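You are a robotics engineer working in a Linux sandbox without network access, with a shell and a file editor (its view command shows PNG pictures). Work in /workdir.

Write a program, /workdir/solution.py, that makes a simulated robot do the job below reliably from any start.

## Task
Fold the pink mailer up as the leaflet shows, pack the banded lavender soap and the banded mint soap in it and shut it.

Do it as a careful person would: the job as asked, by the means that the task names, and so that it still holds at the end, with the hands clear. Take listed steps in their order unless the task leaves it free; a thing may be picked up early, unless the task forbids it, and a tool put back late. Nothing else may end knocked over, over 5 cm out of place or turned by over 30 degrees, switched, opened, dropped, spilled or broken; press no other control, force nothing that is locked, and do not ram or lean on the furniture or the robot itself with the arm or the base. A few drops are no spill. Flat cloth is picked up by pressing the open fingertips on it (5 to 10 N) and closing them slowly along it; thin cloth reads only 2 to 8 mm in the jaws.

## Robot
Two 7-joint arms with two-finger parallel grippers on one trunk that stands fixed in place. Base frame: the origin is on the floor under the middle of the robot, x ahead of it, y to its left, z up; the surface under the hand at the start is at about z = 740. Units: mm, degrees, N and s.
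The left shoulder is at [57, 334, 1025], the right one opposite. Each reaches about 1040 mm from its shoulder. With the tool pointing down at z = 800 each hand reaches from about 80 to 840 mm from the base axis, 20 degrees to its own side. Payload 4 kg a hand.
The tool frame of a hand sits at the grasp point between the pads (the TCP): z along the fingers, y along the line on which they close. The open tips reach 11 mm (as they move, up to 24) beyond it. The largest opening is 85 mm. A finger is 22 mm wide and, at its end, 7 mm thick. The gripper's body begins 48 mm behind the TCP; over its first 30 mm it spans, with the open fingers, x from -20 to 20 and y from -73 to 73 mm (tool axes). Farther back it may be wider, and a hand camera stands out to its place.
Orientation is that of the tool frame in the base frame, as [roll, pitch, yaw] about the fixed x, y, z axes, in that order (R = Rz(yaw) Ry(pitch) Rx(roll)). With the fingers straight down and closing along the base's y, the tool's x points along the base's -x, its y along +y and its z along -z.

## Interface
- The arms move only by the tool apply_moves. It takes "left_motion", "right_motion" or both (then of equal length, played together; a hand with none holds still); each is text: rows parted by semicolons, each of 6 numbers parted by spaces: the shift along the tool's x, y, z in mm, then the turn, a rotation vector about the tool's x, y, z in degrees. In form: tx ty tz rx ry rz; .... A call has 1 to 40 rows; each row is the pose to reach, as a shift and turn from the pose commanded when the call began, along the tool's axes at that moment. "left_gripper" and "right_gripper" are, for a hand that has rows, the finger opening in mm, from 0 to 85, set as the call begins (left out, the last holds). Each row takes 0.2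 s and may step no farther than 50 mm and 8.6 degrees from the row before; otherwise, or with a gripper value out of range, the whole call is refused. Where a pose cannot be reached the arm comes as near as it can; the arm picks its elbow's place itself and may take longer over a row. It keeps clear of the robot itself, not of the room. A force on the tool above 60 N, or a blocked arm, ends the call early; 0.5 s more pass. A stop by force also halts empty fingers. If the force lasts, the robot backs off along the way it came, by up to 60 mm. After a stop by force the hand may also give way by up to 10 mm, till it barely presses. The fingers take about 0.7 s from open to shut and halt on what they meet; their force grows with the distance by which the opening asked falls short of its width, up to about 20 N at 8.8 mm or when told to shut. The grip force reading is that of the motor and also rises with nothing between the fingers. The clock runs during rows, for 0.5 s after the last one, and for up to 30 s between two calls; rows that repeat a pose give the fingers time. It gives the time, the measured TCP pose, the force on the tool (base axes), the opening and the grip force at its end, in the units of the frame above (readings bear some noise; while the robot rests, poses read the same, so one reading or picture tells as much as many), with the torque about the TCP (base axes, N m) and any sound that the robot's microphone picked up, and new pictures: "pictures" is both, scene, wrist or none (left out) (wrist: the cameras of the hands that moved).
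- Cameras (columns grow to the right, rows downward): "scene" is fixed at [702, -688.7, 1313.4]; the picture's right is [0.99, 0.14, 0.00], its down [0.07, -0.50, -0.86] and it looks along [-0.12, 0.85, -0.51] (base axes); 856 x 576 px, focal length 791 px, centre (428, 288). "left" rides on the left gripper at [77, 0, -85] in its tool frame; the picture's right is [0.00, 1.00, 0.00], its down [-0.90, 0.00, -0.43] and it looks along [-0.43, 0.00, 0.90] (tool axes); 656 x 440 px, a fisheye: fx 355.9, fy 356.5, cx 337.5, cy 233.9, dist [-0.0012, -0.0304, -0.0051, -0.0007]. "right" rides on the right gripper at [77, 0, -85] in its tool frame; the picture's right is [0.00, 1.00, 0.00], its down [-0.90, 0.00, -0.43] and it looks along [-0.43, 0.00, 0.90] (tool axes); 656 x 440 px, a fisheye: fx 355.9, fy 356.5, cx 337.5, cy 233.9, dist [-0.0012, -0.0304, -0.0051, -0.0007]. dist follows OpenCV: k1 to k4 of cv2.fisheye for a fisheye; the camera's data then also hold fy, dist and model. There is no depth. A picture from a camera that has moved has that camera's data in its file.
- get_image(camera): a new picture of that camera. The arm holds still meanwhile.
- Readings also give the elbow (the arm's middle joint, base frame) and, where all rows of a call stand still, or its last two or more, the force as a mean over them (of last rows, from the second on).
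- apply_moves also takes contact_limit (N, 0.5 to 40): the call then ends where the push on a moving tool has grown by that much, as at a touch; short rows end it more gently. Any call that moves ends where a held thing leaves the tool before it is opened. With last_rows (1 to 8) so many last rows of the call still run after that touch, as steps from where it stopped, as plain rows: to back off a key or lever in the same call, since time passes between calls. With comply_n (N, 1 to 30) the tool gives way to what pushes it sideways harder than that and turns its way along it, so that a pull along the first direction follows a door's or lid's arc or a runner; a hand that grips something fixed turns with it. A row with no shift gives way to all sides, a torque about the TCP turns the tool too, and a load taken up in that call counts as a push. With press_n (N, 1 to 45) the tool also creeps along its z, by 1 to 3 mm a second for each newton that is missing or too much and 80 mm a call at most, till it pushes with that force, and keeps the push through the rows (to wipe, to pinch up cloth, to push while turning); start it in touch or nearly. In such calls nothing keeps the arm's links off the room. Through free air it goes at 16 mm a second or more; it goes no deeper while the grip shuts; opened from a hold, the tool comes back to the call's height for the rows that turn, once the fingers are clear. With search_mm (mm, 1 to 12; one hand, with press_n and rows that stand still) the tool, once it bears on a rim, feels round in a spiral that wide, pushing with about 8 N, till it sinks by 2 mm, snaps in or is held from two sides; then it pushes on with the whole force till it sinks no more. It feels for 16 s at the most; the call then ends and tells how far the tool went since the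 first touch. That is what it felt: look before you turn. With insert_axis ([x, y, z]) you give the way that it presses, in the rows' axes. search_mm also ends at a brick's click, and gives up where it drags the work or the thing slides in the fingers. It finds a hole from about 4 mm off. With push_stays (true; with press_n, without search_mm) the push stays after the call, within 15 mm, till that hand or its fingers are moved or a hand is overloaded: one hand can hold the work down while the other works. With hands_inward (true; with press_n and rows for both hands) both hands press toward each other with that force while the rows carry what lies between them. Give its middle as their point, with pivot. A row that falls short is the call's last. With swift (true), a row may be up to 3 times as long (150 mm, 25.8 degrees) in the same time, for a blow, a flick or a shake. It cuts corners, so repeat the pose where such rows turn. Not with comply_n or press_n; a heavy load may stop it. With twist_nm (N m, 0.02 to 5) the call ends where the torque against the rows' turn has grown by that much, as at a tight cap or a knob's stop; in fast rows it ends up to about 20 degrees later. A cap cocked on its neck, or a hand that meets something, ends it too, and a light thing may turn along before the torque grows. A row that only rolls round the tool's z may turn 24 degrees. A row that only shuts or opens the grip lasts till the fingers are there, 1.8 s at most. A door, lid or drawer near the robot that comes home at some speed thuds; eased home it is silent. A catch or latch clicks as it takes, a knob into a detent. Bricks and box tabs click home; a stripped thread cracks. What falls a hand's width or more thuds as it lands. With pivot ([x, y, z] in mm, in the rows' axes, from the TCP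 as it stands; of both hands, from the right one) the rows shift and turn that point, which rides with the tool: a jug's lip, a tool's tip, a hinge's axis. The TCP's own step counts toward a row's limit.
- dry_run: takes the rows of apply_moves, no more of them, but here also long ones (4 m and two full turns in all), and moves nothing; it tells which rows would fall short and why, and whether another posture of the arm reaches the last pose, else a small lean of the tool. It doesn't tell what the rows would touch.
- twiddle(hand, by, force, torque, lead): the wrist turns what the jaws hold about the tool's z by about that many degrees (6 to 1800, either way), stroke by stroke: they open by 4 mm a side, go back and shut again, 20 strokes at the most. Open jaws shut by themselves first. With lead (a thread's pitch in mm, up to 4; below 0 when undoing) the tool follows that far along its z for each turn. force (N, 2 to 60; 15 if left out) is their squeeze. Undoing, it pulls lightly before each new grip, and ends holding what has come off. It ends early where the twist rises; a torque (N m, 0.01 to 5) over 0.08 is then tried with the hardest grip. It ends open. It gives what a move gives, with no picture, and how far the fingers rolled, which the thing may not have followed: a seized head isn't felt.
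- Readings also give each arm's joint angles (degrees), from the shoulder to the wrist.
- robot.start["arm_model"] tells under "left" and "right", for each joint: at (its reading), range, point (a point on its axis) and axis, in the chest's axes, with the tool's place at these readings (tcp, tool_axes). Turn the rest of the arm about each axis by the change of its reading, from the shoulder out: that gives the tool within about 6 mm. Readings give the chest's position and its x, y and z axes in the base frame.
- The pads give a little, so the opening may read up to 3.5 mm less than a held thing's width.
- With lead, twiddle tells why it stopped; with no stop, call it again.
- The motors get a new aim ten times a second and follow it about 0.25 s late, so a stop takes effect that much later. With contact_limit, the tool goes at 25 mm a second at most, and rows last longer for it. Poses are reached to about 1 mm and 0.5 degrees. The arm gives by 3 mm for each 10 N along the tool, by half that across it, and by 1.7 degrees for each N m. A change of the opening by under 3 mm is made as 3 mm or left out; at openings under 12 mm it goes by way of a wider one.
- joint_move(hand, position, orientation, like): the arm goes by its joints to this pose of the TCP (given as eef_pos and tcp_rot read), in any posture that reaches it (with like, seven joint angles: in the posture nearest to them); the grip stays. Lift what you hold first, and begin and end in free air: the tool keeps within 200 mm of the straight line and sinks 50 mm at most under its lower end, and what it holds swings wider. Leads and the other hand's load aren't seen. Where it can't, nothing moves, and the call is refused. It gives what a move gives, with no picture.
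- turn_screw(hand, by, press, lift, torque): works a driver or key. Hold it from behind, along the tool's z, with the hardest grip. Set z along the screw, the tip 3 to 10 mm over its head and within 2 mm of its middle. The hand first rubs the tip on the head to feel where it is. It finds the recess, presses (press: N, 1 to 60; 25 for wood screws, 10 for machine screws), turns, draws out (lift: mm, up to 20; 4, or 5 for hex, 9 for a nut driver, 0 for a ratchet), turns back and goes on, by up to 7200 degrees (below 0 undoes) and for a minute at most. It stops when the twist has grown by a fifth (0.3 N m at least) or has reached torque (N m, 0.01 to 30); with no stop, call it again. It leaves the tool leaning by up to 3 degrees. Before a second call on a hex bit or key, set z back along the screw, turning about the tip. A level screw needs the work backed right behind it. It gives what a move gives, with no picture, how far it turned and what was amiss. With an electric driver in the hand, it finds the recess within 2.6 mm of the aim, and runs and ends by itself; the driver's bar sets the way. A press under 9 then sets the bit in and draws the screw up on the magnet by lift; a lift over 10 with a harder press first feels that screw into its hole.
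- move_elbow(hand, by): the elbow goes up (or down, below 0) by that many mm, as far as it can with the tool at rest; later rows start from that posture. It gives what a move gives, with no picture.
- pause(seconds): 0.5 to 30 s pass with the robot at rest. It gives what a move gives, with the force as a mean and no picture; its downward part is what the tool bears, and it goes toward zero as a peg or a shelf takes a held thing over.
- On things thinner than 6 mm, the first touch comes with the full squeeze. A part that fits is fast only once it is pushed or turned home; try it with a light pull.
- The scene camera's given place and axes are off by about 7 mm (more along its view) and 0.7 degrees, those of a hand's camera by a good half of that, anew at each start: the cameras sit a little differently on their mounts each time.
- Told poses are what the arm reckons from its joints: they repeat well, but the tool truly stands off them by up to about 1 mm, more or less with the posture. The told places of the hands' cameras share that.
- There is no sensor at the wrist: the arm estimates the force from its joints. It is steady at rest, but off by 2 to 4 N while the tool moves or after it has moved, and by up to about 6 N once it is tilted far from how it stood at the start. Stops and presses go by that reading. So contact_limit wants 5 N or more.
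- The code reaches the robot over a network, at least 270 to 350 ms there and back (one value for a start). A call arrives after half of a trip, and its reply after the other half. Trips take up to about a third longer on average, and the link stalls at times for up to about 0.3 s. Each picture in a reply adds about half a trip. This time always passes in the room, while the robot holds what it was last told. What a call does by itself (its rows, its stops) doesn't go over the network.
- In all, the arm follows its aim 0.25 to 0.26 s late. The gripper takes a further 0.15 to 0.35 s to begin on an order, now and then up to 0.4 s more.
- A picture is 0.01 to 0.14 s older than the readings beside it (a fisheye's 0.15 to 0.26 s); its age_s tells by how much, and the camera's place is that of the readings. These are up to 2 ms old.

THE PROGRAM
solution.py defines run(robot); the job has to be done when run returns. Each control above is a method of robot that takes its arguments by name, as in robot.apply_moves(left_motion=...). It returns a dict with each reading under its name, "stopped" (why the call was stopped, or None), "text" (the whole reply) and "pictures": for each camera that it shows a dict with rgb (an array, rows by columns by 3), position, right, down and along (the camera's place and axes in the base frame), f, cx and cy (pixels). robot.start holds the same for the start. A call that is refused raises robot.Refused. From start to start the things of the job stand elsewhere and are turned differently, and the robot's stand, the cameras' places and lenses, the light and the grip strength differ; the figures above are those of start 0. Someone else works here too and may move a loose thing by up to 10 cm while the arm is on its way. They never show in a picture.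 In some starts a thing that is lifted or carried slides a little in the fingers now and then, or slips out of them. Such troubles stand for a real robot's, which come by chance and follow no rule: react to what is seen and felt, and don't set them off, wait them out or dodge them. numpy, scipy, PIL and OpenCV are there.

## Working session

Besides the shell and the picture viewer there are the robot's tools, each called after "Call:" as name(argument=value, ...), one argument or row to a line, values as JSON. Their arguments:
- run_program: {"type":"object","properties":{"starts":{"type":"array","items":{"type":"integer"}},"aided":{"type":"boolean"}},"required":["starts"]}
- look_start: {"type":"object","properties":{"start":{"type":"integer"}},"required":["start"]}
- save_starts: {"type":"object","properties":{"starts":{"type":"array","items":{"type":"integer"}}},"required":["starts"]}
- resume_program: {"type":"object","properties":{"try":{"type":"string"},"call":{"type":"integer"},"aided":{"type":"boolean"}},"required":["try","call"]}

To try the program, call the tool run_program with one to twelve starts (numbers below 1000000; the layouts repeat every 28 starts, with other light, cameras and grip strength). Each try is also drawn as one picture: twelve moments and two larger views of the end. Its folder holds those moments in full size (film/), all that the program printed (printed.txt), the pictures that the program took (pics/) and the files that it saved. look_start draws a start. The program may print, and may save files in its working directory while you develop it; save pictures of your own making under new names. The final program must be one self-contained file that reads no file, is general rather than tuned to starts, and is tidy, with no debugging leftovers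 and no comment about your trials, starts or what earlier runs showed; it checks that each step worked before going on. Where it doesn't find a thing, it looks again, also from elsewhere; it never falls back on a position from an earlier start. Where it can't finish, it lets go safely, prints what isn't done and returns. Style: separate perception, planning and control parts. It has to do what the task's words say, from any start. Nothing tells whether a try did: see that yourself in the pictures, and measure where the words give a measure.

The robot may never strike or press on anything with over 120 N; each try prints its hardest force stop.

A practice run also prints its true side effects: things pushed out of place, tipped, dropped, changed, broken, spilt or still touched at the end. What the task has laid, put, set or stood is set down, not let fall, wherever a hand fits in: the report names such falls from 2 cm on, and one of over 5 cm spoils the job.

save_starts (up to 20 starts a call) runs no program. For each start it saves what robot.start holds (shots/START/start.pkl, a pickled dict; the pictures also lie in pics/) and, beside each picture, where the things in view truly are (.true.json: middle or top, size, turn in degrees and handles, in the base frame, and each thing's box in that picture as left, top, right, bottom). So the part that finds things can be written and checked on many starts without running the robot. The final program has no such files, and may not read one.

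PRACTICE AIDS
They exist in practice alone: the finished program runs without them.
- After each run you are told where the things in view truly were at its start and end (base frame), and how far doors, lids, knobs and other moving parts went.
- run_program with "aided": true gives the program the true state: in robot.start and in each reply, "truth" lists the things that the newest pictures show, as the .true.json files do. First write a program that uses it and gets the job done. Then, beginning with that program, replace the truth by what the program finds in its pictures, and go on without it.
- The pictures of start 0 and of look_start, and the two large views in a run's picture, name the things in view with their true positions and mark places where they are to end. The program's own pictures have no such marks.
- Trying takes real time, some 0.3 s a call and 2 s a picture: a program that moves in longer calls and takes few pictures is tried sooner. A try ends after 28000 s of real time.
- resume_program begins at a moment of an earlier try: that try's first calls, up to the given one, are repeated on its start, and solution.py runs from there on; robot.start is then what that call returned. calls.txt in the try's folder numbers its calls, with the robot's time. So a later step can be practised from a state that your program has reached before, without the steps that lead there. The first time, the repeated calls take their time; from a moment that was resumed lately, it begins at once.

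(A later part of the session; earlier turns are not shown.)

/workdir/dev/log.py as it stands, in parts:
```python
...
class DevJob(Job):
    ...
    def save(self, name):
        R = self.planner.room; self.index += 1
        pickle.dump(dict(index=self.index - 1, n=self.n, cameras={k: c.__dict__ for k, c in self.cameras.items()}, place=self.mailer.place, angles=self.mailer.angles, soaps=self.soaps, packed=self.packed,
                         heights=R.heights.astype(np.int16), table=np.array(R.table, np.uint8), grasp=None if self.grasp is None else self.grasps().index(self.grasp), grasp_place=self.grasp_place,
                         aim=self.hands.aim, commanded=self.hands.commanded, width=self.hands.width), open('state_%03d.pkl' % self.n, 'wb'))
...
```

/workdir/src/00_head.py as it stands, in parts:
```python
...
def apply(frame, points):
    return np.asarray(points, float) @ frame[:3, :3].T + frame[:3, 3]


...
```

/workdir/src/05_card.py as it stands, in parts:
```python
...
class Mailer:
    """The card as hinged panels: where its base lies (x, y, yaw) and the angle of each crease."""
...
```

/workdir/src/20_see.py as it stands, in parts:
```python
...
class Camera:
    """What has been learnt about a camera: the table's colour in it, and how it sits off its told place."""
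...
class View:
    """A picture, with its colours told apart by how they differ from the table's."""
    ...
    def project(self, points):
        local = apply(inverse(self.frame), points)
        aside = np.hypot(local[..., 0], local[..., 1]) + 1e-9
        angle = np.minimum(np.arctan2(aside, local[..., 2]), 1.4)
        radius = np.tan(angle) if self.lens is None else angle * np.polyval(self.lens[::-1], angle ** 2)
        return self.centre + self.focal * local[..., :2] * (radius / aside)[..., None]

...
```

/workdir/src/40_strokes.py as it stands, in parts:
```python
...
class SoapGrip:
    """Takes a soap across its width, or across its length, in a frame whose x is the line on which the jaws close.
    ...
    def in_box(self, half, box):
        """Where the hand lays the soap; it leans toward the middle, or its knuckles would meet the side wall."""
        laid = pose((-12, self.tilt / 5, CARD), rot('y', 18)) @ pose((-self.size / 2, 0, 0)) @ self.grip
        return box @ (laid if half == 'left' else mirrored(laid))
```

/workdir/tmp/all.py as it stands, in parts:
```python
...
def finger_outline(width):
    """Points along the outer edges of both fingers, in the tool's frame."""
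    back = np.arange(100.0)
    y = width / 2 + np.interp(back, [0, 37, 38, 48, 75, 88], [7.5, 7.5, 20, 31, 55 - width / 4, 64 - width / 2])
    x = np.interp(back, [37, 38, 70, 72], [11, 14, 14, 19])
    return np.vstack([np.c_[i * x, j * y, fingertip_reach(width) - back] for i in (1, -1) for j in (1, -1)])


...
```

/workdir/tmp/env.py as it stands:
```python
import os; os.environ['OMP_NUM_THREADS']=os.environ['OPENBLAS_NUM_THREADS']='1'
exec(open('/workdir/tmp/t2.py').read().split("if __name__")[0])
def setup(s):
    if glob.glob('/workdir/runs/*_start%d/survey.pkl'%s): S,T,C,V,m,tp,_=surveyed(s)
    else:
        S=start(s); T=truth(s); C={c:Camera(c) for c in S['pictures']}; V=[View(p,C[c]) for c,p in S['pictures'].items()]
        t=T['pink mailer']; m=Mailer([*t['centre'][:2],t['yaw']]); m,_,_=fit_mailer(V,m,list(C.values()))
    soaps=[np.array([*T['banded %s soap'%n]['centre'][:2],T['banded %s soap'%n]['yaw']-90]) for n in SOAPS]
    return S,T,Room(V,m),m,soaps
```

Call:
resume_program(
  try="084_start387",
  call=495,
  aided=true,
)

```text
start 387: the program ran to its end; ended at 1526 s after 55 calls; force stops 0; side effects: none; picture: runs/085_start387/film.png
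truly, at the start (base frame, mm): pink mailer middle [356.0, -12.0, 741.0], turned -66.0 degrees; banded lavender soap middle [515.0, 246.0, 749.0], turned 57.0 degrees; pink mailer inside top [360.0, -11.0, 743.0], turned -66.0 degrees; banded mint soap middle [585.0, -204.0, 749.0], turned 36.0 degrees; pink mailer right wall top middle [421.0, -155.0, 741.0], turned to 0.0 degrees (shut 90.0, open 0.0); pink mailer right inner wall middle [435.0, -187.0, 741.0], turned to 0.0 degrees (shut 90.0, open 0.0); pink mailer right outer wall middle [406.0, -122.0, 741.0], turned to -0.0 degrees (shut 90.0, open 0.0); pink mailer left lid wing middle [471.0, 150.0, 741.0], turned to 0.0 degrees (shut 90.0, open 0.0); pink mailer right back ear middle [479.0, -76.0, 741.0], turned to 0.0 degrees (shut 90.0, open 0.0); pink mailer left back ear middle [389.0, 122.0, 741.0], turned to 0.0 degrees (shut 90.0, open 0.0); pink mailer right front ear middle [324.0, -146.0, 741.0], turned to -0.0 degrees (shut 90.0, open 0.0); pink mailer left wall top middle [292.0, 131.0, 741.0], turned to 0.0 degrees (shut 90.0, open 0.0); pink mailer left outer wall middle [307.0, 98.0, 741.0], turned to -0.0 degrees (shut 90.0, open 0.0); pink mailer left inner wall middle [277.0, 163.0, 741.0], turned to 0.0 degrees (shut 90.0, open 0.0); pink mailer lid middle [513.0, 58.0, 741.0], turned to -0.0 degrees (shut 90.0, open 0.0); pink mailer right lid wing middle [554.0, -34.0, 741.0], turned to 0.0 degrees (shut 90.0, open 0.0)
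truly, at the end (base frame, mm): pink mailer right wall top middle [496.0, 95.0, 806.0], turned to 90.7 degrees (shut 90.0, open 0.0); pink mailer right outer wall middle [495.0, 92.0, 774.0], turned to 89.6 degrees (shut 90.0, open 0.0); pink mailer right inner wall middle [497.0, 99.0, 774.0], turned to 88.7 degrees (shut 90.0, open 0.0); pink mailer right lid wing middle [500.0, 107.0, 781.0], turned to 101.3 degrees (shut 90.0, open 0.0); pink mailer lid middle [513.0, 179.0, 804.0], turned to 91.5 degrees (shut 90.0, open 0.0); pink mailer front wall middle [459.0, 189.0, 774.0], turned to 89.3 degrees (shut 90.0, open 0.0); pink mailer left wall top middle [529.0, 262.0, 806.0], turned to 93.2 degrees (shut 90.0, open 0.0); pink mailer back wall middle [565.0, 168.0, 774.0], turned to 91.0 degrees (shut 90.0, open 0.0); pink mailer left inner wall middle [528.0, 259.0, 774.0], turned to 86.1 degrees (shut 90.0, open 0.0); pink mailer left outer wall middle [529.0, 266.0, 774.0], turned to 89.6 degrees (shut 90.0, open 0.0); leaflet middle [760.0, -28.0, 873.0], turned -89.0 degrees; short mould wall middle [490.0, -387.0, 761.0], turned -180.0 degrees
truly, parts that move: pink mailer right wall top turns from 90 (shut) to 0 (open) degrees: 0 at the start, -0.9 to 99.2 on the way, 90.7 at the end; pink mailer right inner wall turns from 90 (shut) to 0 (open) degrees: 0 at the start, -0.1 to 109.4 on the way, 88.7 at the end; pink mailer right outer wall turns from 90 (shut) to 0 (open) degrees: -0 at the start, -0.1 to 90.4 on the way, 89.6 at the end; pink mailer left lid wing turns from 90 (shut) to 0 (open) degrees: 0 at the start, -7.3 to 172 on the way, 101.3 at the end; pink mailer right back ear turns from 90 (shut) to 0 (open) degrees: 0 at the start,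 -77.2 to 145.4 on the way, 89.5 at the end; pink mailer left back ear turns from 90 (shut) to 0 (open) degrees: 0 at the start, -77.2 to 145.6 on the way, 89.5 at the end; pink mailer right front ear turns from 90 (shut) to 0 (open) degrees: -0 at the start, -21.3 to 139.2 on the way, 89.5 at the end; pink mailer left wall top turns from 90 (shut) to 0 (open) degrees: 0 at the start, -0.1 to 99.1 on the way, 93.2 at the end
way 0 left at [-1.3  0.6 -0.5]
m0 L-1 TF57 FW90 BW89 LW102 RW101 w70.5 give [ 0.2 -0.7  0.1] STOP[496] stopped in row 2 (right hand): the held thing left the tool; the comma L501l e(1.3 -0.5 0.5) LOW87/0 LWT110/93 LIW88/0 LFE96/0 LBE90/0 LW91/102 RWT104/91 RBE76/90 at[-1.3  0.6 -0.5] F[-1.  2.  2.]
m1 L13 TF86 FW90 BW91 LW102 RW101 w70.5 give [ 0.5 -0.2  1.4] at[-1.3  0.6 -0.5] F[-0.  3.  5.]
m2 L8 TF104 FW90 BW91 LW102 RW101 w44.7 give [-0.1 -0.9  1.8] at[ 0.6  1.8 -0.5] F[-1.  1.  4.]
m3 L66 TF106 FW90 BW91 LW101 RW101 w44.7 give [ 0.5 -0.3  0.6] at[ 1.5  9.1 -3.5] F[-2.  2.  3.]
m4 L68 TF105 FW89 BW91 LW101 RW101 w44.7 give [ 0.4 -0.3  2.9] at[ 0.7  7.9 -2.5] F[-1. -1.  3.]
m5 L79 TF99 FW89 BW91 LW101 RW106 w46.5 give [1.5 5.6 9.9] at[-0.3  7.8 -2.5] F[ 2.  7. 21.]
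m6 L79 TF99 FW89 BW91 LW101 RW106 w43.2 give [-0.5  0.6 -1.3] STOP[510] stopped in row 3 (left hand): the held thing left the tool; the comman at[-0.3  7.8 -2.5] F[-1.  1.  2.]
after L TF FW BW LW RW 79.2/98.8/89.4/91.0/101.3/106.4 79.2/98.8/89.4/91.0/101.3/106.4 79.2/98.8/89.4/91.0/101.3/106.4
first pic 3 517 [  0.   70.  224.2]
first pic 4 519 [  0.   40.  264.2]
re0 L79 TF99 FW89 BW91 LW101 RW106 w0.0 give [-0.1  0.7 -1.8] at[-0.3  7.8 -2.5] F[-2.  1. -0.]
re1 L81 TF97 FW89 BW90 LW101 RW108 w0.0 give [ 0.3  1.7 21.4] at[-0.3  7.8 -2.5] F[-6. -8. 51.]
re2 L84 TF95 FW89 BW90 LW101 RW112 w0.0 give [ 0.4  2.3 18.5] at[-0.3  7.8 -2.5] F[-5. -7. 44.]
re3 L84 TF95 FW89 BW89 LW101 RW114 w0.0 give [-0.3  0.4 -1.5] at[-0.3  7.8 -2.5] F[-1.  2.  0.]
after L TF FW BW LW RW 83.5/95.1/89.4/89.4/101.3/114.0 83.5/95.1/89.4/89.4/101.3/114.0 83.5/95.1/89.4/89.4/101.3/114.0
second pic 6 532 [  0.   70.  224.2]
second pic 7 534 [  0.   40.  264.2]
re0 L84 TF95 FW89 BW89 LW101 RW114 w0.0 give [-0.6  1.3 -1.6] at[-0.3  7.8 -2.5] F[-2. -0. -1.]
re1 L92 TF88 FW89 BW91 LW101 RW101 w0.0 give [0.2 1.1 3.3] at[ 0.4  9.9 -2.5] F[-3. -2. 12.]
re2 L92 TF88 FW89 BW91 LW101 RW101 w0.0 give [0.2 1.6 3.3] at[ 0.4  9.9 -2.5] F[-2. -1. 11.]
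re3 L92 TF88 FW89 BW91 LW101 RW101 w0.0 give [-0.2  0.9 -1.2] at[ 0.4  9.9 -2.5] F[-2.  0.  0.]
after L TF FW BW LW RW 91.5/88.1/89.3/91.0/101.3/101.3 91.5/88.1/89.3/91.0/101.3/101.3 91.5/88.1/89.3/91.0/101.3/101.3
third pic 9 547 [  0.   70.  224.2]
third pic 10 549 [  0.   40.  264.2]
FW89 BW91 L92 TF88 LOW90 LWT93 LIW86 LFE90 LBE90 LW101 ROW90 RWT91 RIW89 RFE90 RBE90 RW101
calls 550 sim 1525 real 111 {'apply_moves': [32, 91], 'pause': [12, 57]}
```

```bash
cd /workdir && cat > tmp/t16.py <<'E'
exec(open('/workdir/tmp/env.py').read())
import pickle,json
from PIL import Image,ImageDraw
np.set_printoptions(precision=1,suppress=True,linewidth=200)
def load(d,f,cams):
    j=json.load(open(f[:-4]+'.json')); j['rgb']=np.array(Image.open(f).convert('RGB')); name=f[:-4].split('_')[-1]
    C=Camera(name); C.__dict__.update(cams[name]); return View(j,C),j['rgb']
def packed_views(n):
    d=sorted(x for x in glob.glob('runs/*_start%d'%n) if not x.startswith('runs/085'))[-1]; txt=open(d+'/printed.txt').read()
    import re; k=int(re.search(r'\[(\d+) \d+s\] tuck flap',txt).group(1)); s=pickle.load(open(d+'/state_%03d.pkl'%k,'rb'))
    pics=sorted(glob.glob(d+'/pics/*.png')); L=pickle.load(open(d+'/log.pkl','rb'))
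    return d,s,pics,k
if __name__=='__main__':
    W=Image.new('RGB',(1500,800))
    for i,n in enumerate((387,342,411,385,351,360)):
        d,s,pics,k=packed_views(n); m=Mailer(s['place'],s['angles'])
        calls=[l.split() for l in open(d+'/calls.txt')]; idx=sum(c[-1]=='get_image' for c in calls[:k])
        own=[p for p in pics if not p.split('/')[-1].startswith('000')]; f=own[idx-2]
        V,rgb=load(d,f,s['cameras'])
        g=np.stack(np.meshgrid(np.linspace(-100,100,500),np.linspace(80,-80,400),[22.]),-1)[:,:,0]
        px=V.project(apply(m.frame,g)).astype(np.float32); im=Image.fromarray(cv2.remap(rgb,px[...,0],px[...,1],cv2.INTER_CUBIC)); D=ImageDraw.Draw(im)
        for x in (-62,-12,12,62): D.line([(250+2.5*x,0),(250+2.5*x,400)],fill='yellow')
        D.text((5,5),'%d %s'%(n,f.split('/')[-1])); W.paste(im,(i%3*500,i//3*400))
    W.save('tmp/a.png')
E
python tmp/t16.py
```

```text
(no output)
```

View /workdir/tmp/a.png

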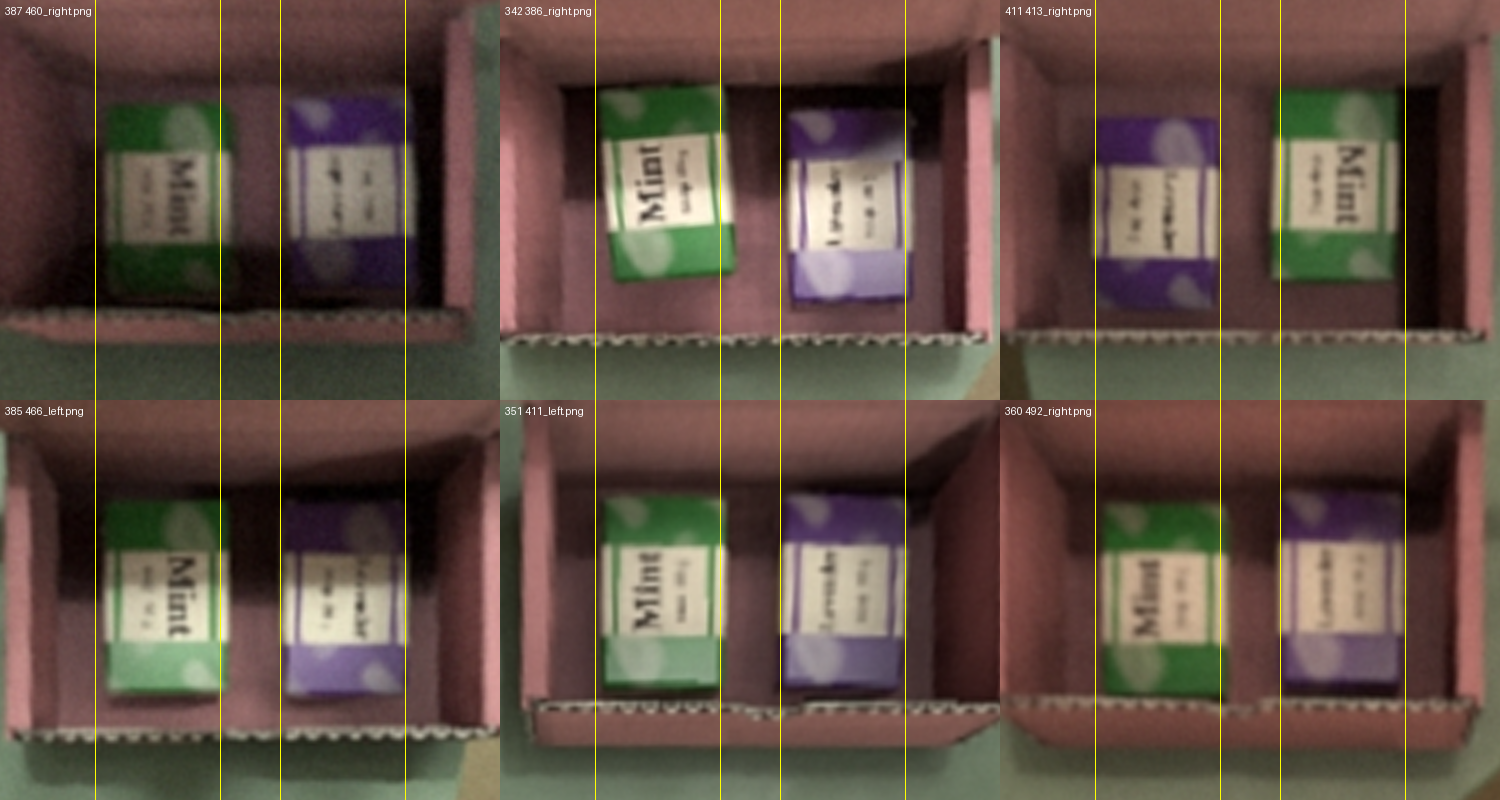

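```bash
cd /workdir && sed -e "s/\] tuck flap'/] packing the mint'/" tmp/t16.py > tmp/t17.py && python tmp/t17.py; cat > tmp/t18.py <<'E'
exec(open('/workdir/tmp/env.py').read())
np.set_printoptions(precision=1,suppress=True,linewidth=200)
for g in (SoapGrip(8,-90),SoapGrip(29,90)):
    p=g.in_box('left',np.eye(4))
    for w in (50,58):
        o=apply(p,finger_outline(w)); 
        print(g.tilt,w,'tip z',o[:,2].min().round(1),[(z,o[o[:,2]<z][:,0].min().round(1),o[o[:,2]<z][:,0].max().round(1)) for z in (12,22,45,69,80)])
E
python tmp/t18.py
```

```text
8 50 tip z 4.5 [(12, np.float64(-3.6), np.float64(-1.5)), (22, np.float64(-3.6), np.float64(1.9)), (45, np.float64(-65.4), np.float64(35.4)), (69, np.float64(-68.8), np.float64(53.9)), (80, np.float64(-73.5), np.float64(54.4))]
8 58 tip z 4.8 [(12, np.float64(0.7), np.float64(2.8)), (22, np.float64(0.7), np.float64(6.2)), (45, np.float64(-68.8), np.float64(39.5)), (69, np.float64(-69.9), np.float64(55.7)), (80, np.float64(-76.6), np.float64(56.3))]
29 50 tip z 4.5 [(12, np.float64(-3.6), np.float64(-1.2)), (22, np.float64(-3.6), np.float64(2.0)), (45, np.float64(-65.4), np.float64(40.0)), (69, np.float64(-73.7), np.float64(53.1)), (80, np.float64(-76.5), np.float64(54.6))]
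29 58 tip z 4.6 [(12, np.float64(0.6), np.float64(2.8)), (22, np.float64(0.6), np.float64(6.1)), (45, np.float64(-68.8), np.float64(42.7)), (69, np.float64(-75.5), np.float64(54.9)), (80, np.float64(-79.1), np.float64(56.8))]
```

View /workdir/tmp/a.png

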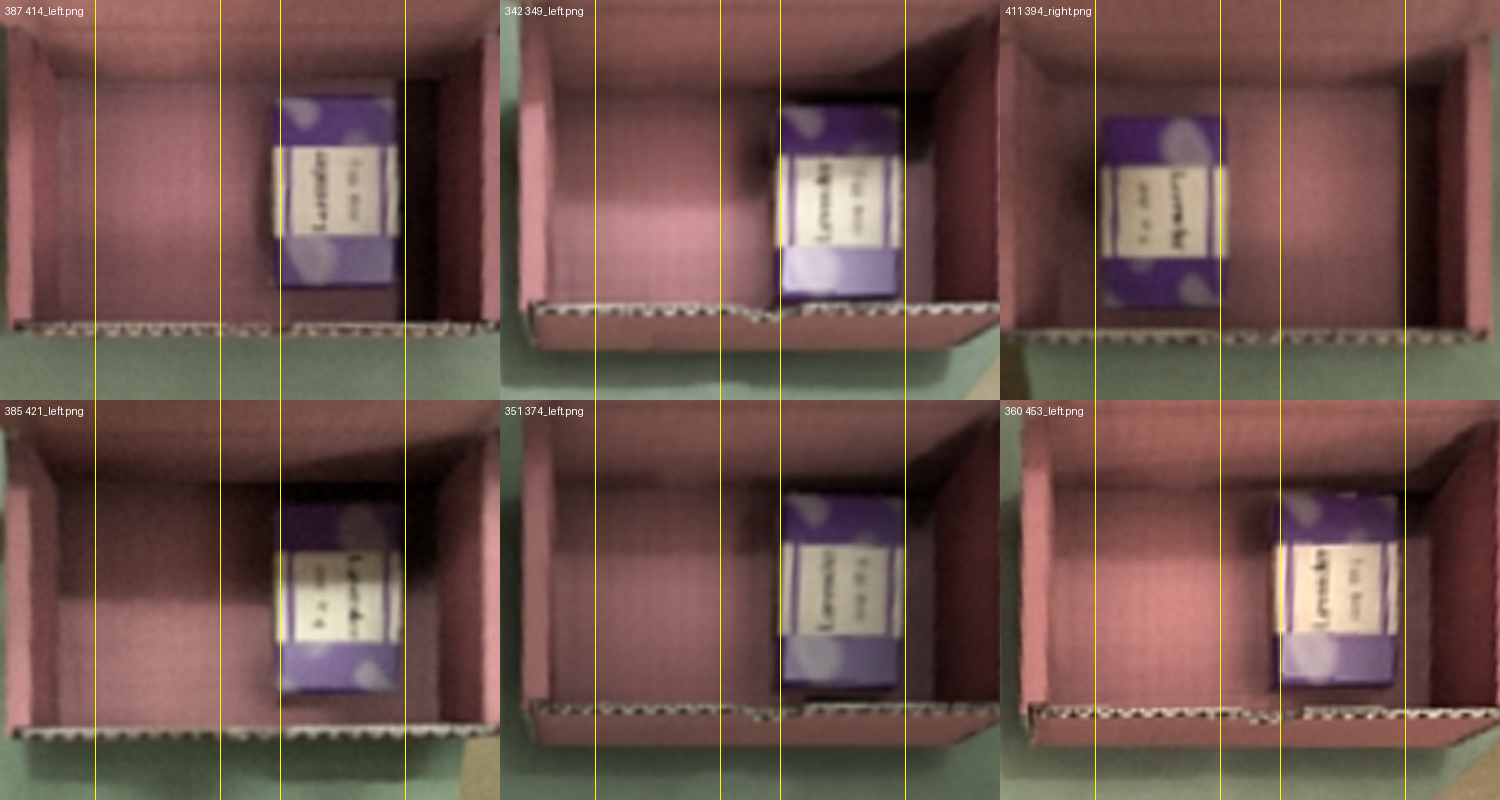

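```bash
cd /workdir && wc -l src/*.py && cat src/40_strokes.py
```

```text
   139 src/00_head.py
   105 src/05_card.py
    34 src/10_hand.py
   378 src/20_see.py
   109 src/30_arm.py
   356 src/40_strokes.py
   174 src/50_route.py
   125 src/55_steps.py
   256 src/57_sites.py
   138 src/60_control.py
   163 src/65_pilot.py
   246 src/70_job.py
  2223 total

# Hand paths are written for the right hand in the mailer's frame; the left hand plays their mirror image.
# A crease keeps about 0.6 of the angle that it was bent to, so each is bent well past a right angle.


@dataclass
class Move:
    """Tool poses that are played in one go."""
    poses: list
    width: float = None  # opening of the jaws, set as the move begins
    settle: int = 0      # rows at rest after the last pose
    dwell: float = 0     # seconds to stay there
    step: float = 40     # longest row; short rows also turn less
    push: float = 0      # force with which the hand should then bear down
    feels: bool = False  # the hand goes straight down to the last pose, and should meet nothing on the way
    clicks: int = 0      # the move is left out once so many clicks have been heard
    holds: tuple = None  # range of the opening at which the jaws should then have something between them


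def poses_of(moves):
    return [p for move in moves for p in move.poses]


def on_side(side, moves):
    return [replace(move, poses=[mirrored(p) for p in move.poses]) for move in moves] if side == 'left' else moves


class Hold:
    """Fingertips pressed down on the card."""

    def __init__(self, touch, width, force, hover=25):
        heights = (5, 1, -2, -6, -force / 3 - 3)
        self.touch, self.grip = touch, raised(touch, heights[-1])
        self.down = [Move([raised(touch, hover)], width),
                     Move([raised(touch, z) for z in heights], settle=2, step=25, push=force)]
        self.up = [Move([raised(touch, 10), raised(touch, hover)])]

    @classmethod
    def on_blank(cls, x, y, lean, camera, width=0, force=30, hover=25):
        touch = tool((x, y, 0), camera, leaning(0, lean), width)
        return cls(raised(touch, CARD - apply(touch, finger_outline(width))[:, 2].min()), width, force, hover)


class Edge:
    """Finger poses at the free edge of a flat panel: X runs outward from its crease, Y along it."""

    def __init__(self, x, y, outward, length, width, camera_inward):
        self.frame = pose((x, y, 0), rot('z', outward))
        self.length, self.width = length, width
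        self.facing = 1 if camera_inward else -1
        self.half = width / 2 + 7.5

    def finger(self, X, Z, which=0, up=0, yaw=0, roll=0, pitch=0, Y=0):
        """Puts a finger's inner side, up from its tip, at (X, Z); which is the finger at +Y or -Y."""
        lean = rot('y', pitch) @ rot('z', yaw) @ rot('x', roll)
        offset = (11 * self.facing, self.facing * which * self.half, -up)
        return self.frame @ tool((X, Y + which * self.half, Z), 90 + 90 * self.facing, lean, self.width, offset)

    def pry(self, lead, squeeze, rise, curl=0.0):
        """One finger lifts the edge by friction while the other stays low and then takes it on its face.

        Gives the moves and the hand's roll at their end.
        """
        yaw, X = 6 * lead, self.length

        def roll(height):
            return lead * np.degrees(np.arcsin(height / 2 / self.half))

        def spun(hand_pose, which):
            pivot = np.array([X - squeeze - curl * rise ** 2, which * self.half, rise])
            return self.frame @ pose(pivot, rot('z', -yaw)) @ pose(-pivot) @ inverse(self.frame) @ hand_pose

        meet = [self.finger(X + gap, z, lead, yaw=yaw) for gap, z in ((8, 8), (4, -0.5), (-squeeze, -0.5))]
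        lift = [self.finger(X - squeeze - curl * z * z, z - 0.5, lead, yaw=yaw, roll=roll(z)) for z in (rise / 2, rise)]
        lift.append(spun(lift[-1], lead))
        lift.append(spun(lift[-1], -lead))
        return [Move([self.finger(X + 8, 20)], self.width), Move(meet, step=6), Move(lift)], roll(rise)

    def push(self, angle, up=12, deeper=0):
        """Both fingers behind the panel when it stands at an angle."""
        radius = self.length - deeper - (up if angle > 90 else 0)
        return self.finger(radius * cos(angle) + 1.5 * sin(angle), 1.5 + radius * sin(angle) - 1.5 * cos(angle),
                           up=0 if angle > 90 else up)


class FrontWall:
    """Lifts the wall while the other hand holds close by, then creases it while that hand holds farther off."""

    def __init__(self):
        edge = Edge(35, -HALF_DEPTH, -90, 64.5, 20, camera_inward=False)
        self.lift, roll = edge.pry(-1, squeeze=8, rise=8, curl=1 / 130)
        path = [edge.finger(edge.length * cos(a) + 1.5 * sin(a) - 8, 1.5 + edge.length * sin(a) - 1.5 * cos(a),
                            1, 7, 6 * left, roll * left) for a, left in ((11, 0.75), (17, 0.5), (23, 0.25), (30, 0))]
        path += [edge.push(a, 7 + (a - 30) / 12, 7 * (90 - a) / 60) for a in np.linspace(37, 88, 8)]
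        self.lift.append(Move(path + [edge.push(a) for a in np.linspace(88, 30, 5)] + [edge.finger(66, 70)]))
        self.crease = [Move([edge.finger(68, 70), edge.finger(68, 20)], edge.width),
                       Move([edge.push(a) for a in np.linspace(30, 150, 12)], settle=1, dwell=2),
                       Move([edge.push(a) for a in np.linspace(150, 65, 8)] + [edge.finger(48, 85)])]
        self.holds = Hold.on_blank(-25, 5, 45, 90), Hold.on_blank(35, 25, 40, 90, force=25)


class BackWall:
    """Gets under the tuck flap's side edge, raises wall and lid as one, then creases the wall low down.

    The blank turns away a little under a push so far from the hold, so the finger keeps following it.
    The wall is creased very far: if it leant out later, its ears would prop the side walls open.
    """

    def __init__(self):
        edge = Edge(0, 250, 0, 71.5, 12, camera_inward=True)
        self.lift, roll = edge.pry(1, squeeze=6.5, rise=7, curl=1 / 17)
        under = [edge.finger(edge.length - inward, 183 * sin(a), -1, up, -6 * left, roll * left, pitch, Y=183 * (cos(a) - 1))
                 for a, up, pitch, left, inward in ((3.5, 5, 8, 0.7, 10.5), (5, 5, 22, 0.3, 11.5), (7, 8, 37, 0, 11.5),
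                                                    (10, 16, 48, 0, 10))]
        beside = shifted(self.behind(20), 90)
        swing = [self.behind(a, x=50) for a in (12, 20, 30, 40, 50, 60, 70, 60, 48, 37, 25)]
        self.lift += [Move(under), Move(swing + [beside], 0)]
        over = [self.behind(*row) for row in (
            (100, 187, 54, 48, 15), (110, 175, 54, 45, 28), (115, 140, 50, 42, 32), (120, 105, 45, 36, 35, 4),
            (126, 75, 40, 28, 35, 2), (134, 55, 30, 20, 30, 0), (141, 50, 10, 12, 0, 0), (150, 48, 5, 10, 0, 0),
            (160, 48, 5, 10, 0, 0), (175, 48, 5, 10, 0, 0))]
        back = over[::-1] + [self.behind(a) for a in (90, 80, 70)]
        self.crease = [Move([beside], 0), Move([self.behind(a) for a in np.linspace(20, 90, 8)] + over, settle=1, dwell=18),
                       Move(back + [shifted(back[-1], 70, 10, 10)])]
        self.holds = Hold.on_blank(-10, 8, 30, 0, force=34, hover=80), Hold.on_blank(168, 0, 20, 0, width=70, hover=80)

    @staticmethod
    def behind(angle, height=193, x=54, lean=50, toward=0, bend=6):
        """Fingers behind the wall at its angle, at a distance up from its crease; the lid bends on a little."""
        top = np.array([0, HALF_DEPTH + WALL * cos(angle), 1.5 + WALL * sin(angle)])
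        along = np.array([0, cos(angle + bend), sin(angle + bend)])
        normal = np.array([0, sin(angle + bend), -cos(angle + bend)])
        hand = tool(top + (x, 0, 0) + (height - WALL) * along, 180, leaning(toward, lean))
        return touching(hand, top, normal, lambda p: p[:, 0] < (71.5 if angle < 105 else 135))


class Pinch:
    """Holds the box by its front wall, which also sets that wall upright."""

    def __init__(self):
        def at(y):
            return tool((28, y, 16), 0, leaning(0, 18), CARD)

        self.touch = self.grip = at(-HALF_DEPTH)
        self.down = [Move([backed(at(-67), 75)], 54), Move([backed(at(-66), 35), self.grip], step=20),
                     Move([self.grip], 0, settle=3, holds=(0.7, 7)), Move([raised(self.grip, -4)])]
        self.up = [Move([self.grip], 26, settle=2), Move([backed(self.grip, 30), backed(self.grip, 85)])]


def fold_ear(end):
    """Folds the ear of the back wall (end 1) or the front wall (end -1) in."""
    root, out, inward = np.array([85, HALF_DEPTH * end, 1.5]), np.array([1, 0, 0]), np.array([0, -end, 0])

    def behind(angle):
        along, normal = cos(angle) * out + sin(angle) * inward, sin(angle) * out - cos(angle) * inward
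        lean = np.interp(angle, [45, 130], [42, 32]) if end > 0 else 30
        toward = np.interp(angle, [0, 110], [0, -50 if end > 0 else 15])
        hand = tool(root + 34 * along + (0, 0, 17 if end > 0 else 24), toward, leaning(toward, lean))
        return touching(hand, root, normal, lambda p: ((p - root) @ along < 52) & (p[:, 2] < WALL))

    path = [behind(a) for a in np.linspace(-5, 154 if end > 0 else 146, 14)]
    first = shifted(path[0], y=46) if end > 0 else behind(-30)
    return [Move([backed(first, 85)], 0), Move([first] + path, settle=1, dwell=4),
            Move(path[-2:4:-1] + [backed(path[5], 85)])]


def right_back_wall(y=66):
    """Pushes the flat wing forward, with the fingertips alone, till the back wall is nearly upright.

    Leaning out, the wall props the side wall open with its ear; leaning in, it puts the wing in the side flap's way.
    """
    def at(x, y):
        return tool((x, y, 118), 0, leaning(0, 50))

    return [Move([at(170, 135)], 0), Move([at(116, 135), at(116, 84), at(116, y)], settle=2, step=15),
            Move([at(116, 100), at(190, 100)])]


class SideWall:
    """Raises the side flap, rolls its inner wall over between the jaws and presses its tabs home."""

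    TILT = 24  # toward the front, which keeps the hand's camera off the upright lid

    def __init__(self, squeeze):
        edge = Edge(HALF_WIDTH, 0, 0, 134, 12, camera_inward=True)
        self.lift, roll = edge.pry(1, squeeze, rise=7)
        under = [edge.finger(edge.length * cos(a) - squeeze * share, edge.length * sin(a), -1, up, -6 * left, roll * left, pitch)
                 for a, up, pitch, left, share in ((4.5, 5, 8, 0.7, 1), (7, 5, 20, 0.3, 0.88), (11, 8, 32, 0, 0.75),
                                                   (17, 14, 40, 0, 0.5))]
        self.lift.append(Move(under))
        rise = [self.behind(a, 12, d, 40, 180) for a, d in ((22, 50), (32, 46), (42, 42), (52, 38), (62, 35), (72, 33))]
        rise += [self.behind(80, 12, 33, 32, 180), self.behind(84, 12, 33, 30, 135, 0.5), self.behind(84, 12, 33, 30, 90, 1)]
        wide = 44
        over = [self.behind(91, bend, 34 - bend / 22, 25, 90, 1, wide) for bend in (15, 30, 45, 60, 75, 90)]
        over_again = [self.astride(1 + 50 * sin(a), wide, 50, 89.5 + 50 * cos(a)) for a in np.linspace(33, 90, 7)]
        over_again += [self.astride(49, wide, 38), self.astride(46, wide, 27)]
        down = [self.astride(42, wide, 18, 91), self.astride(34, wide, 9), self.astride(26, wide), self.astride(20, wide)]
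        shut, away = self.astride(20, 10), shifted(self.above(140), 40, -30)
        close = [Move(down), Move([self.astride(20, 24)], 24, settle=2), Move([shut], 0, settle=3)]
        # Shut on both walls, the jaws drag the inner one down till its two tabs click into their slots.
        close += [Move([raised(shut, -z) for z in (5, 10, 14, depth, depth, depth, 10, 3)], clicks=2) for depth in (14, 19)]
        close += [Move([raised(shut, -3)], 24, settle=2), Move([backed(shut, 85), away])]
        opening = [self.behind(84, 12, 33, 30, 90, 1, wide * k) for k in (0.3, 0.6, 0.9, 1)]
        self.roll = self.lift + [Move(rise, 0), Move(opening, wide), Move(over)] + close
        self.roll_again = self.flatten_top() + [Move([backed(over_again[0], 70)], wide), Move(over_again)] + close
        press = [self.above(z) for z in (88, 76, 71, 67, 63, 59, 59, 59, 70, 88)]
        self.seat = [Move([away], 0, settle=2), Move([self.above(100)]), Move(press), Move([self.above(100), away])]

    @staticmethod
    def flatten_top():
        """Sets a wall that has sprung open upright, and rolls the fingertips' end over its top to crease that."""
        def inner_edge(x, z, lean=45):
            return tool((x, -8, z), 0, leaning(0, lean), offset=(-11, 0, 0))

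        rise = [inner_edge(HALF_WIDTH + 56 * cos(a) + 1.5, 56 * sin(a) + 1) for a in np.linspace(33, 90, 7)]
        over = [inner_edge(89 - past * cos(lean) - depth * sin(lean), RIM + past * sin(lean) - depth * cos(lean), lean)
                for past, lean, depth in ((0, 45, 0), (8, 45, -1), (15, 45, 0), (15, 35, 1), (15, 22, 3), (15, 10, 7), (15, -4, 12))]
        return [Move([backed(rise[0], 70)], 0), Move(rise + over, settle=2, dwell=4),
                Move([raised(over[-1], z) for z in (15, 32, 70)])]

    @staticmethod
    def above(z):
        return tool((83, 0, z), 90, rot('x', 15), offset=(11, 0, 0))

    def behind(self, angle, bend, distance, lean, camera, tilted=0, width=0):
        """The inner finger on the inner wall, at a distance from the wall top, which is bent over by so much."""
        def ray(degrees):
            return np.array([cos(degrees), 0, sin(degrees)])

        top = np.array([HALF_WIDTH, 0, 1.5]) + 65.2 * ray(angle) + 6.9 * ray(angle + bend / 2)
        along, outline = ray(angle + bend), finger_outline(width)
        hand = tool(top + distance * along - (0, 4 * tilted, 0), camera, rot('x', self.TILT * tilted) @ leaning(0, lean), width,
                    (0, -width / 2 - 3.75 if width else 0, 0))
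        return touching(hand, top, ray(angle + bend - 90), lambda p: (p - top) @ along < 63,
                        outline=outline[outline[:, 1] < 0] if width else outline)

    def astride(self, z, width, lean=0, x=89.5):
        """Jaws around the double wall, the outer finger against it."""
        return tool((x, -4, z), 90, rot('x', self.TILT) @ leaning(0, lean), width, (0, width / 2, 0))


def hold_on_rim():
    """Holds the box by the outer edge of a finished side wall, clear of the lid's way."""
    hold = Hold(tool((89.6, -21, RIM), 0, leaning(0, 15), 40, (-3, 0, 0)), 40, 24)
    away = shifted(hold.touch, 60, -20, 70)
    hold.down.insert(0, Move([away], 40))
    hold.up.append(Move([away]))
    return hold


def lid_corner(lid, flap):
    """The tuck flap's crease, and the directions along the lid toward it and along the flap from it.

    The lid's angle is counted from upright, the flap's from the lid.
    """
    along_lid, along_flap = (np.array([0, -sin(a), cos(a)]) for a in (lid, lid + flap))
    return np.array([0, HALF_DEPTH, 1.5 + WALL]) + LID * along_lid, along_lid, along_flap


def fold_tuck(camera):
    """Takes the flap's side edge loosely between the jaws and rolls the hand, which puts no load on the box."""
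    def fork(lid, flap, play=0, x=58):
        corner, _, along = lid_corner(lid, flap)
        return tool(corner + 26 * along + (x, 0, 0), camera, rot('x', lid + flap + play) @ rot('y', 90), 6)

    bend = [fork(min(10, flap / 2), flap, 7) for flap in np.linspace(8, 104, 13)]
    rest = [fork(1, 57, x=x) for x in (58, 90, 150)]
    return [Move([fork(0, 0, x=150)], 56), Move([fork(0, 0)]), Move([fork(0, 0)], 6, settle=4),
            Move(bend, settle=1, dwell=6), Move([fork(6, 85, 3), rest[0]]), Move(rest[:1], 26, settle=2), Move(rest[1:])]


def fold_wing():
    def behind(angle):
        root = np.array([77, HALF_DEPTH + np.interp(angle, [70, 130], [0, 14]), 104])
        along, normal = np.array([cos(angle), -sin(angle), 0]), np.array([sin(angle), cos(angle), 0])
        toward = np.interp(angle, [0, 120], [0, -55])
        hand = tool(root + 40 * along, toward, leaning(toward, 44))
        return touching(hand, root, normal, lambda p: ((p - root) @ along < 56) & (p[:, 2] < 150))

    path = [behind(a) for a in np.linspace(-5, 166, 15)]
    return [Move([backed(behind(-35), 90)], 0), Move([behind(-35)] + path, settle=1, dwell=5),
            Move(path[-2:5:-1] + [backed(path[6], 85)])]


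class Lid:
    """Carries lid and tuck flap down between two fingertips, so that the flap goes in behind the front wall.

    The jaws come down wide, to get the rear finger behind the lid however it leans.
    """

    WIDE, WIDTH = 70, 44
    X = 35

    def __init__(self, camera, tilt):
        self.camera, self.tilt = camera, tilt
        down = [self.on_flap(*row) for row in ((-2, 52, 28), (-2, 68, 31), (1, 82, 36), (6, 98, 43))]
        carry = [self.astride(a, np.interp(a, [15, 40], [112, 122]), max(0, a - 20) * 0.7) for a in np.linspace(15, 66, 10)]
        corner, along, _ = lid_corner(66, 122)
        behind = (corner - self.tips(66, 122, 32) - rot('x', 32)[:, 1] * self.WIDTH / 2) @ along
        free = [self.on_lid(a, lean, behind) for a, lean in ((66, 22), (67, 11), (70, 0))]
        self.tuck = [Move([raised(down[0], 45)], self.WIDE), Move(down, step=15), Move(down[-1:], self.WIDTH, settle=2),
                     Move(carry), Move(free)]
        self.press = [Move([self.on_lid(a, 0, behind) for a in (75, 80, 85, 90, 93)], settle=1, dwell=10),
                      Move([self.on_lid(a, 0, behind) for a in (90, 87, 84, 80, 70)] + [raised(free[-1], 60)])]
        self.moves = self.tuck + self.press

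    def hand(self, point, lean=0, width=WIDTH):
        """The lower corners of the fingertips on either side of a point."""
        return tool(point + (self.X, 0, 0), self.camera, rot('x', lean) @ rot('y', self.tilt), width,
                    (11 * cos(self.camera), 0, 0))

    def on_flap(self, lid, flap, distance):
        corner, _, along = lid_corner(lid, flap)
        return self.hand(corner + distance * along + (0, self.WIDE / 2, 2), width=self.WIDE)

    def tips(self, lid, flap, lean):
        """The point between the fingertips when the rear one is on the lid and the front one on the flap."""
        corner, *directions = lid_corner(lid, flap)
        normals = np.array([(d[2], -d[1]) for d in directions])
        half = rot('x', lean)[1:, 1] * self.WIDTH / 2
        return np.r_[0, np.linalg.solve(normals, (normals * [corner[1:] - half, corner[1:] + half]).sum(1) + CARD / 2)]

    def astride(self, lid, flap, lean):
        return self.hand(self.tips(lid, flap, lean), lean)

    def on_lid(self, lid, lean, behind):
        corner, along, _ = lid_corner(lid, 90)
        tip = corner - behind * along + CARD / 2 * np.array([0, along[2], -along[1]])
        return self.hand(tip - rot('x', lean)[:, 1] * self.WIDTH / 2, lean)


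class SoapGrip:
    """Takes a soap across its width, or across its length, in a frame whose x is the line on which the jaws close.

    The hand is tipped toward -y, which lengthens its reach and keeps it off the lid.
    """

    def __init__(self, tilt, camera, size=SOAP[1]):
        self.tilt, self.size = tilt, size
        self.grip = grip = tool((0, 0, 4 + 11 * sin(tilt)), camera, rot('x', tilt), size)
        wide = min(85, size + 30)
        self.hover = [Move([raised(grip, 110)], wide), Move([raised(grip, z) for z in (60, 40, 28)], step=25)]
        self.take = [Move([raised(grip, 26)]), Move([raised(grip, -3)], feels=True),
                     Move([grip], 0, settle=3, holds=(size - 6, size + 4))]
        self.lift = [Move([raised(grip, 30)])]

    def frame(self, soap, turn):
        return on_table(soap[0], soap[1], soap[2] + turn + 90 * (self.size != SOAP[1]))

    def soap_place(self, frame):
        return place_of(frame) - (0, 0, 90 * (self.size != SOAP[1]))

    def in_box(self, half, box):
        """Where the hand lays the soap; it leans toward the middle, or its knuckles would meet the side wall."""
        laid = pose((-12, self.tilt / 5, CARD), rot('y', 18)) @ pose((-self.size / 2, 0, 0)) @ self.grip
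        return box @ (laid if half == 'left' else mirrored(laid))
```

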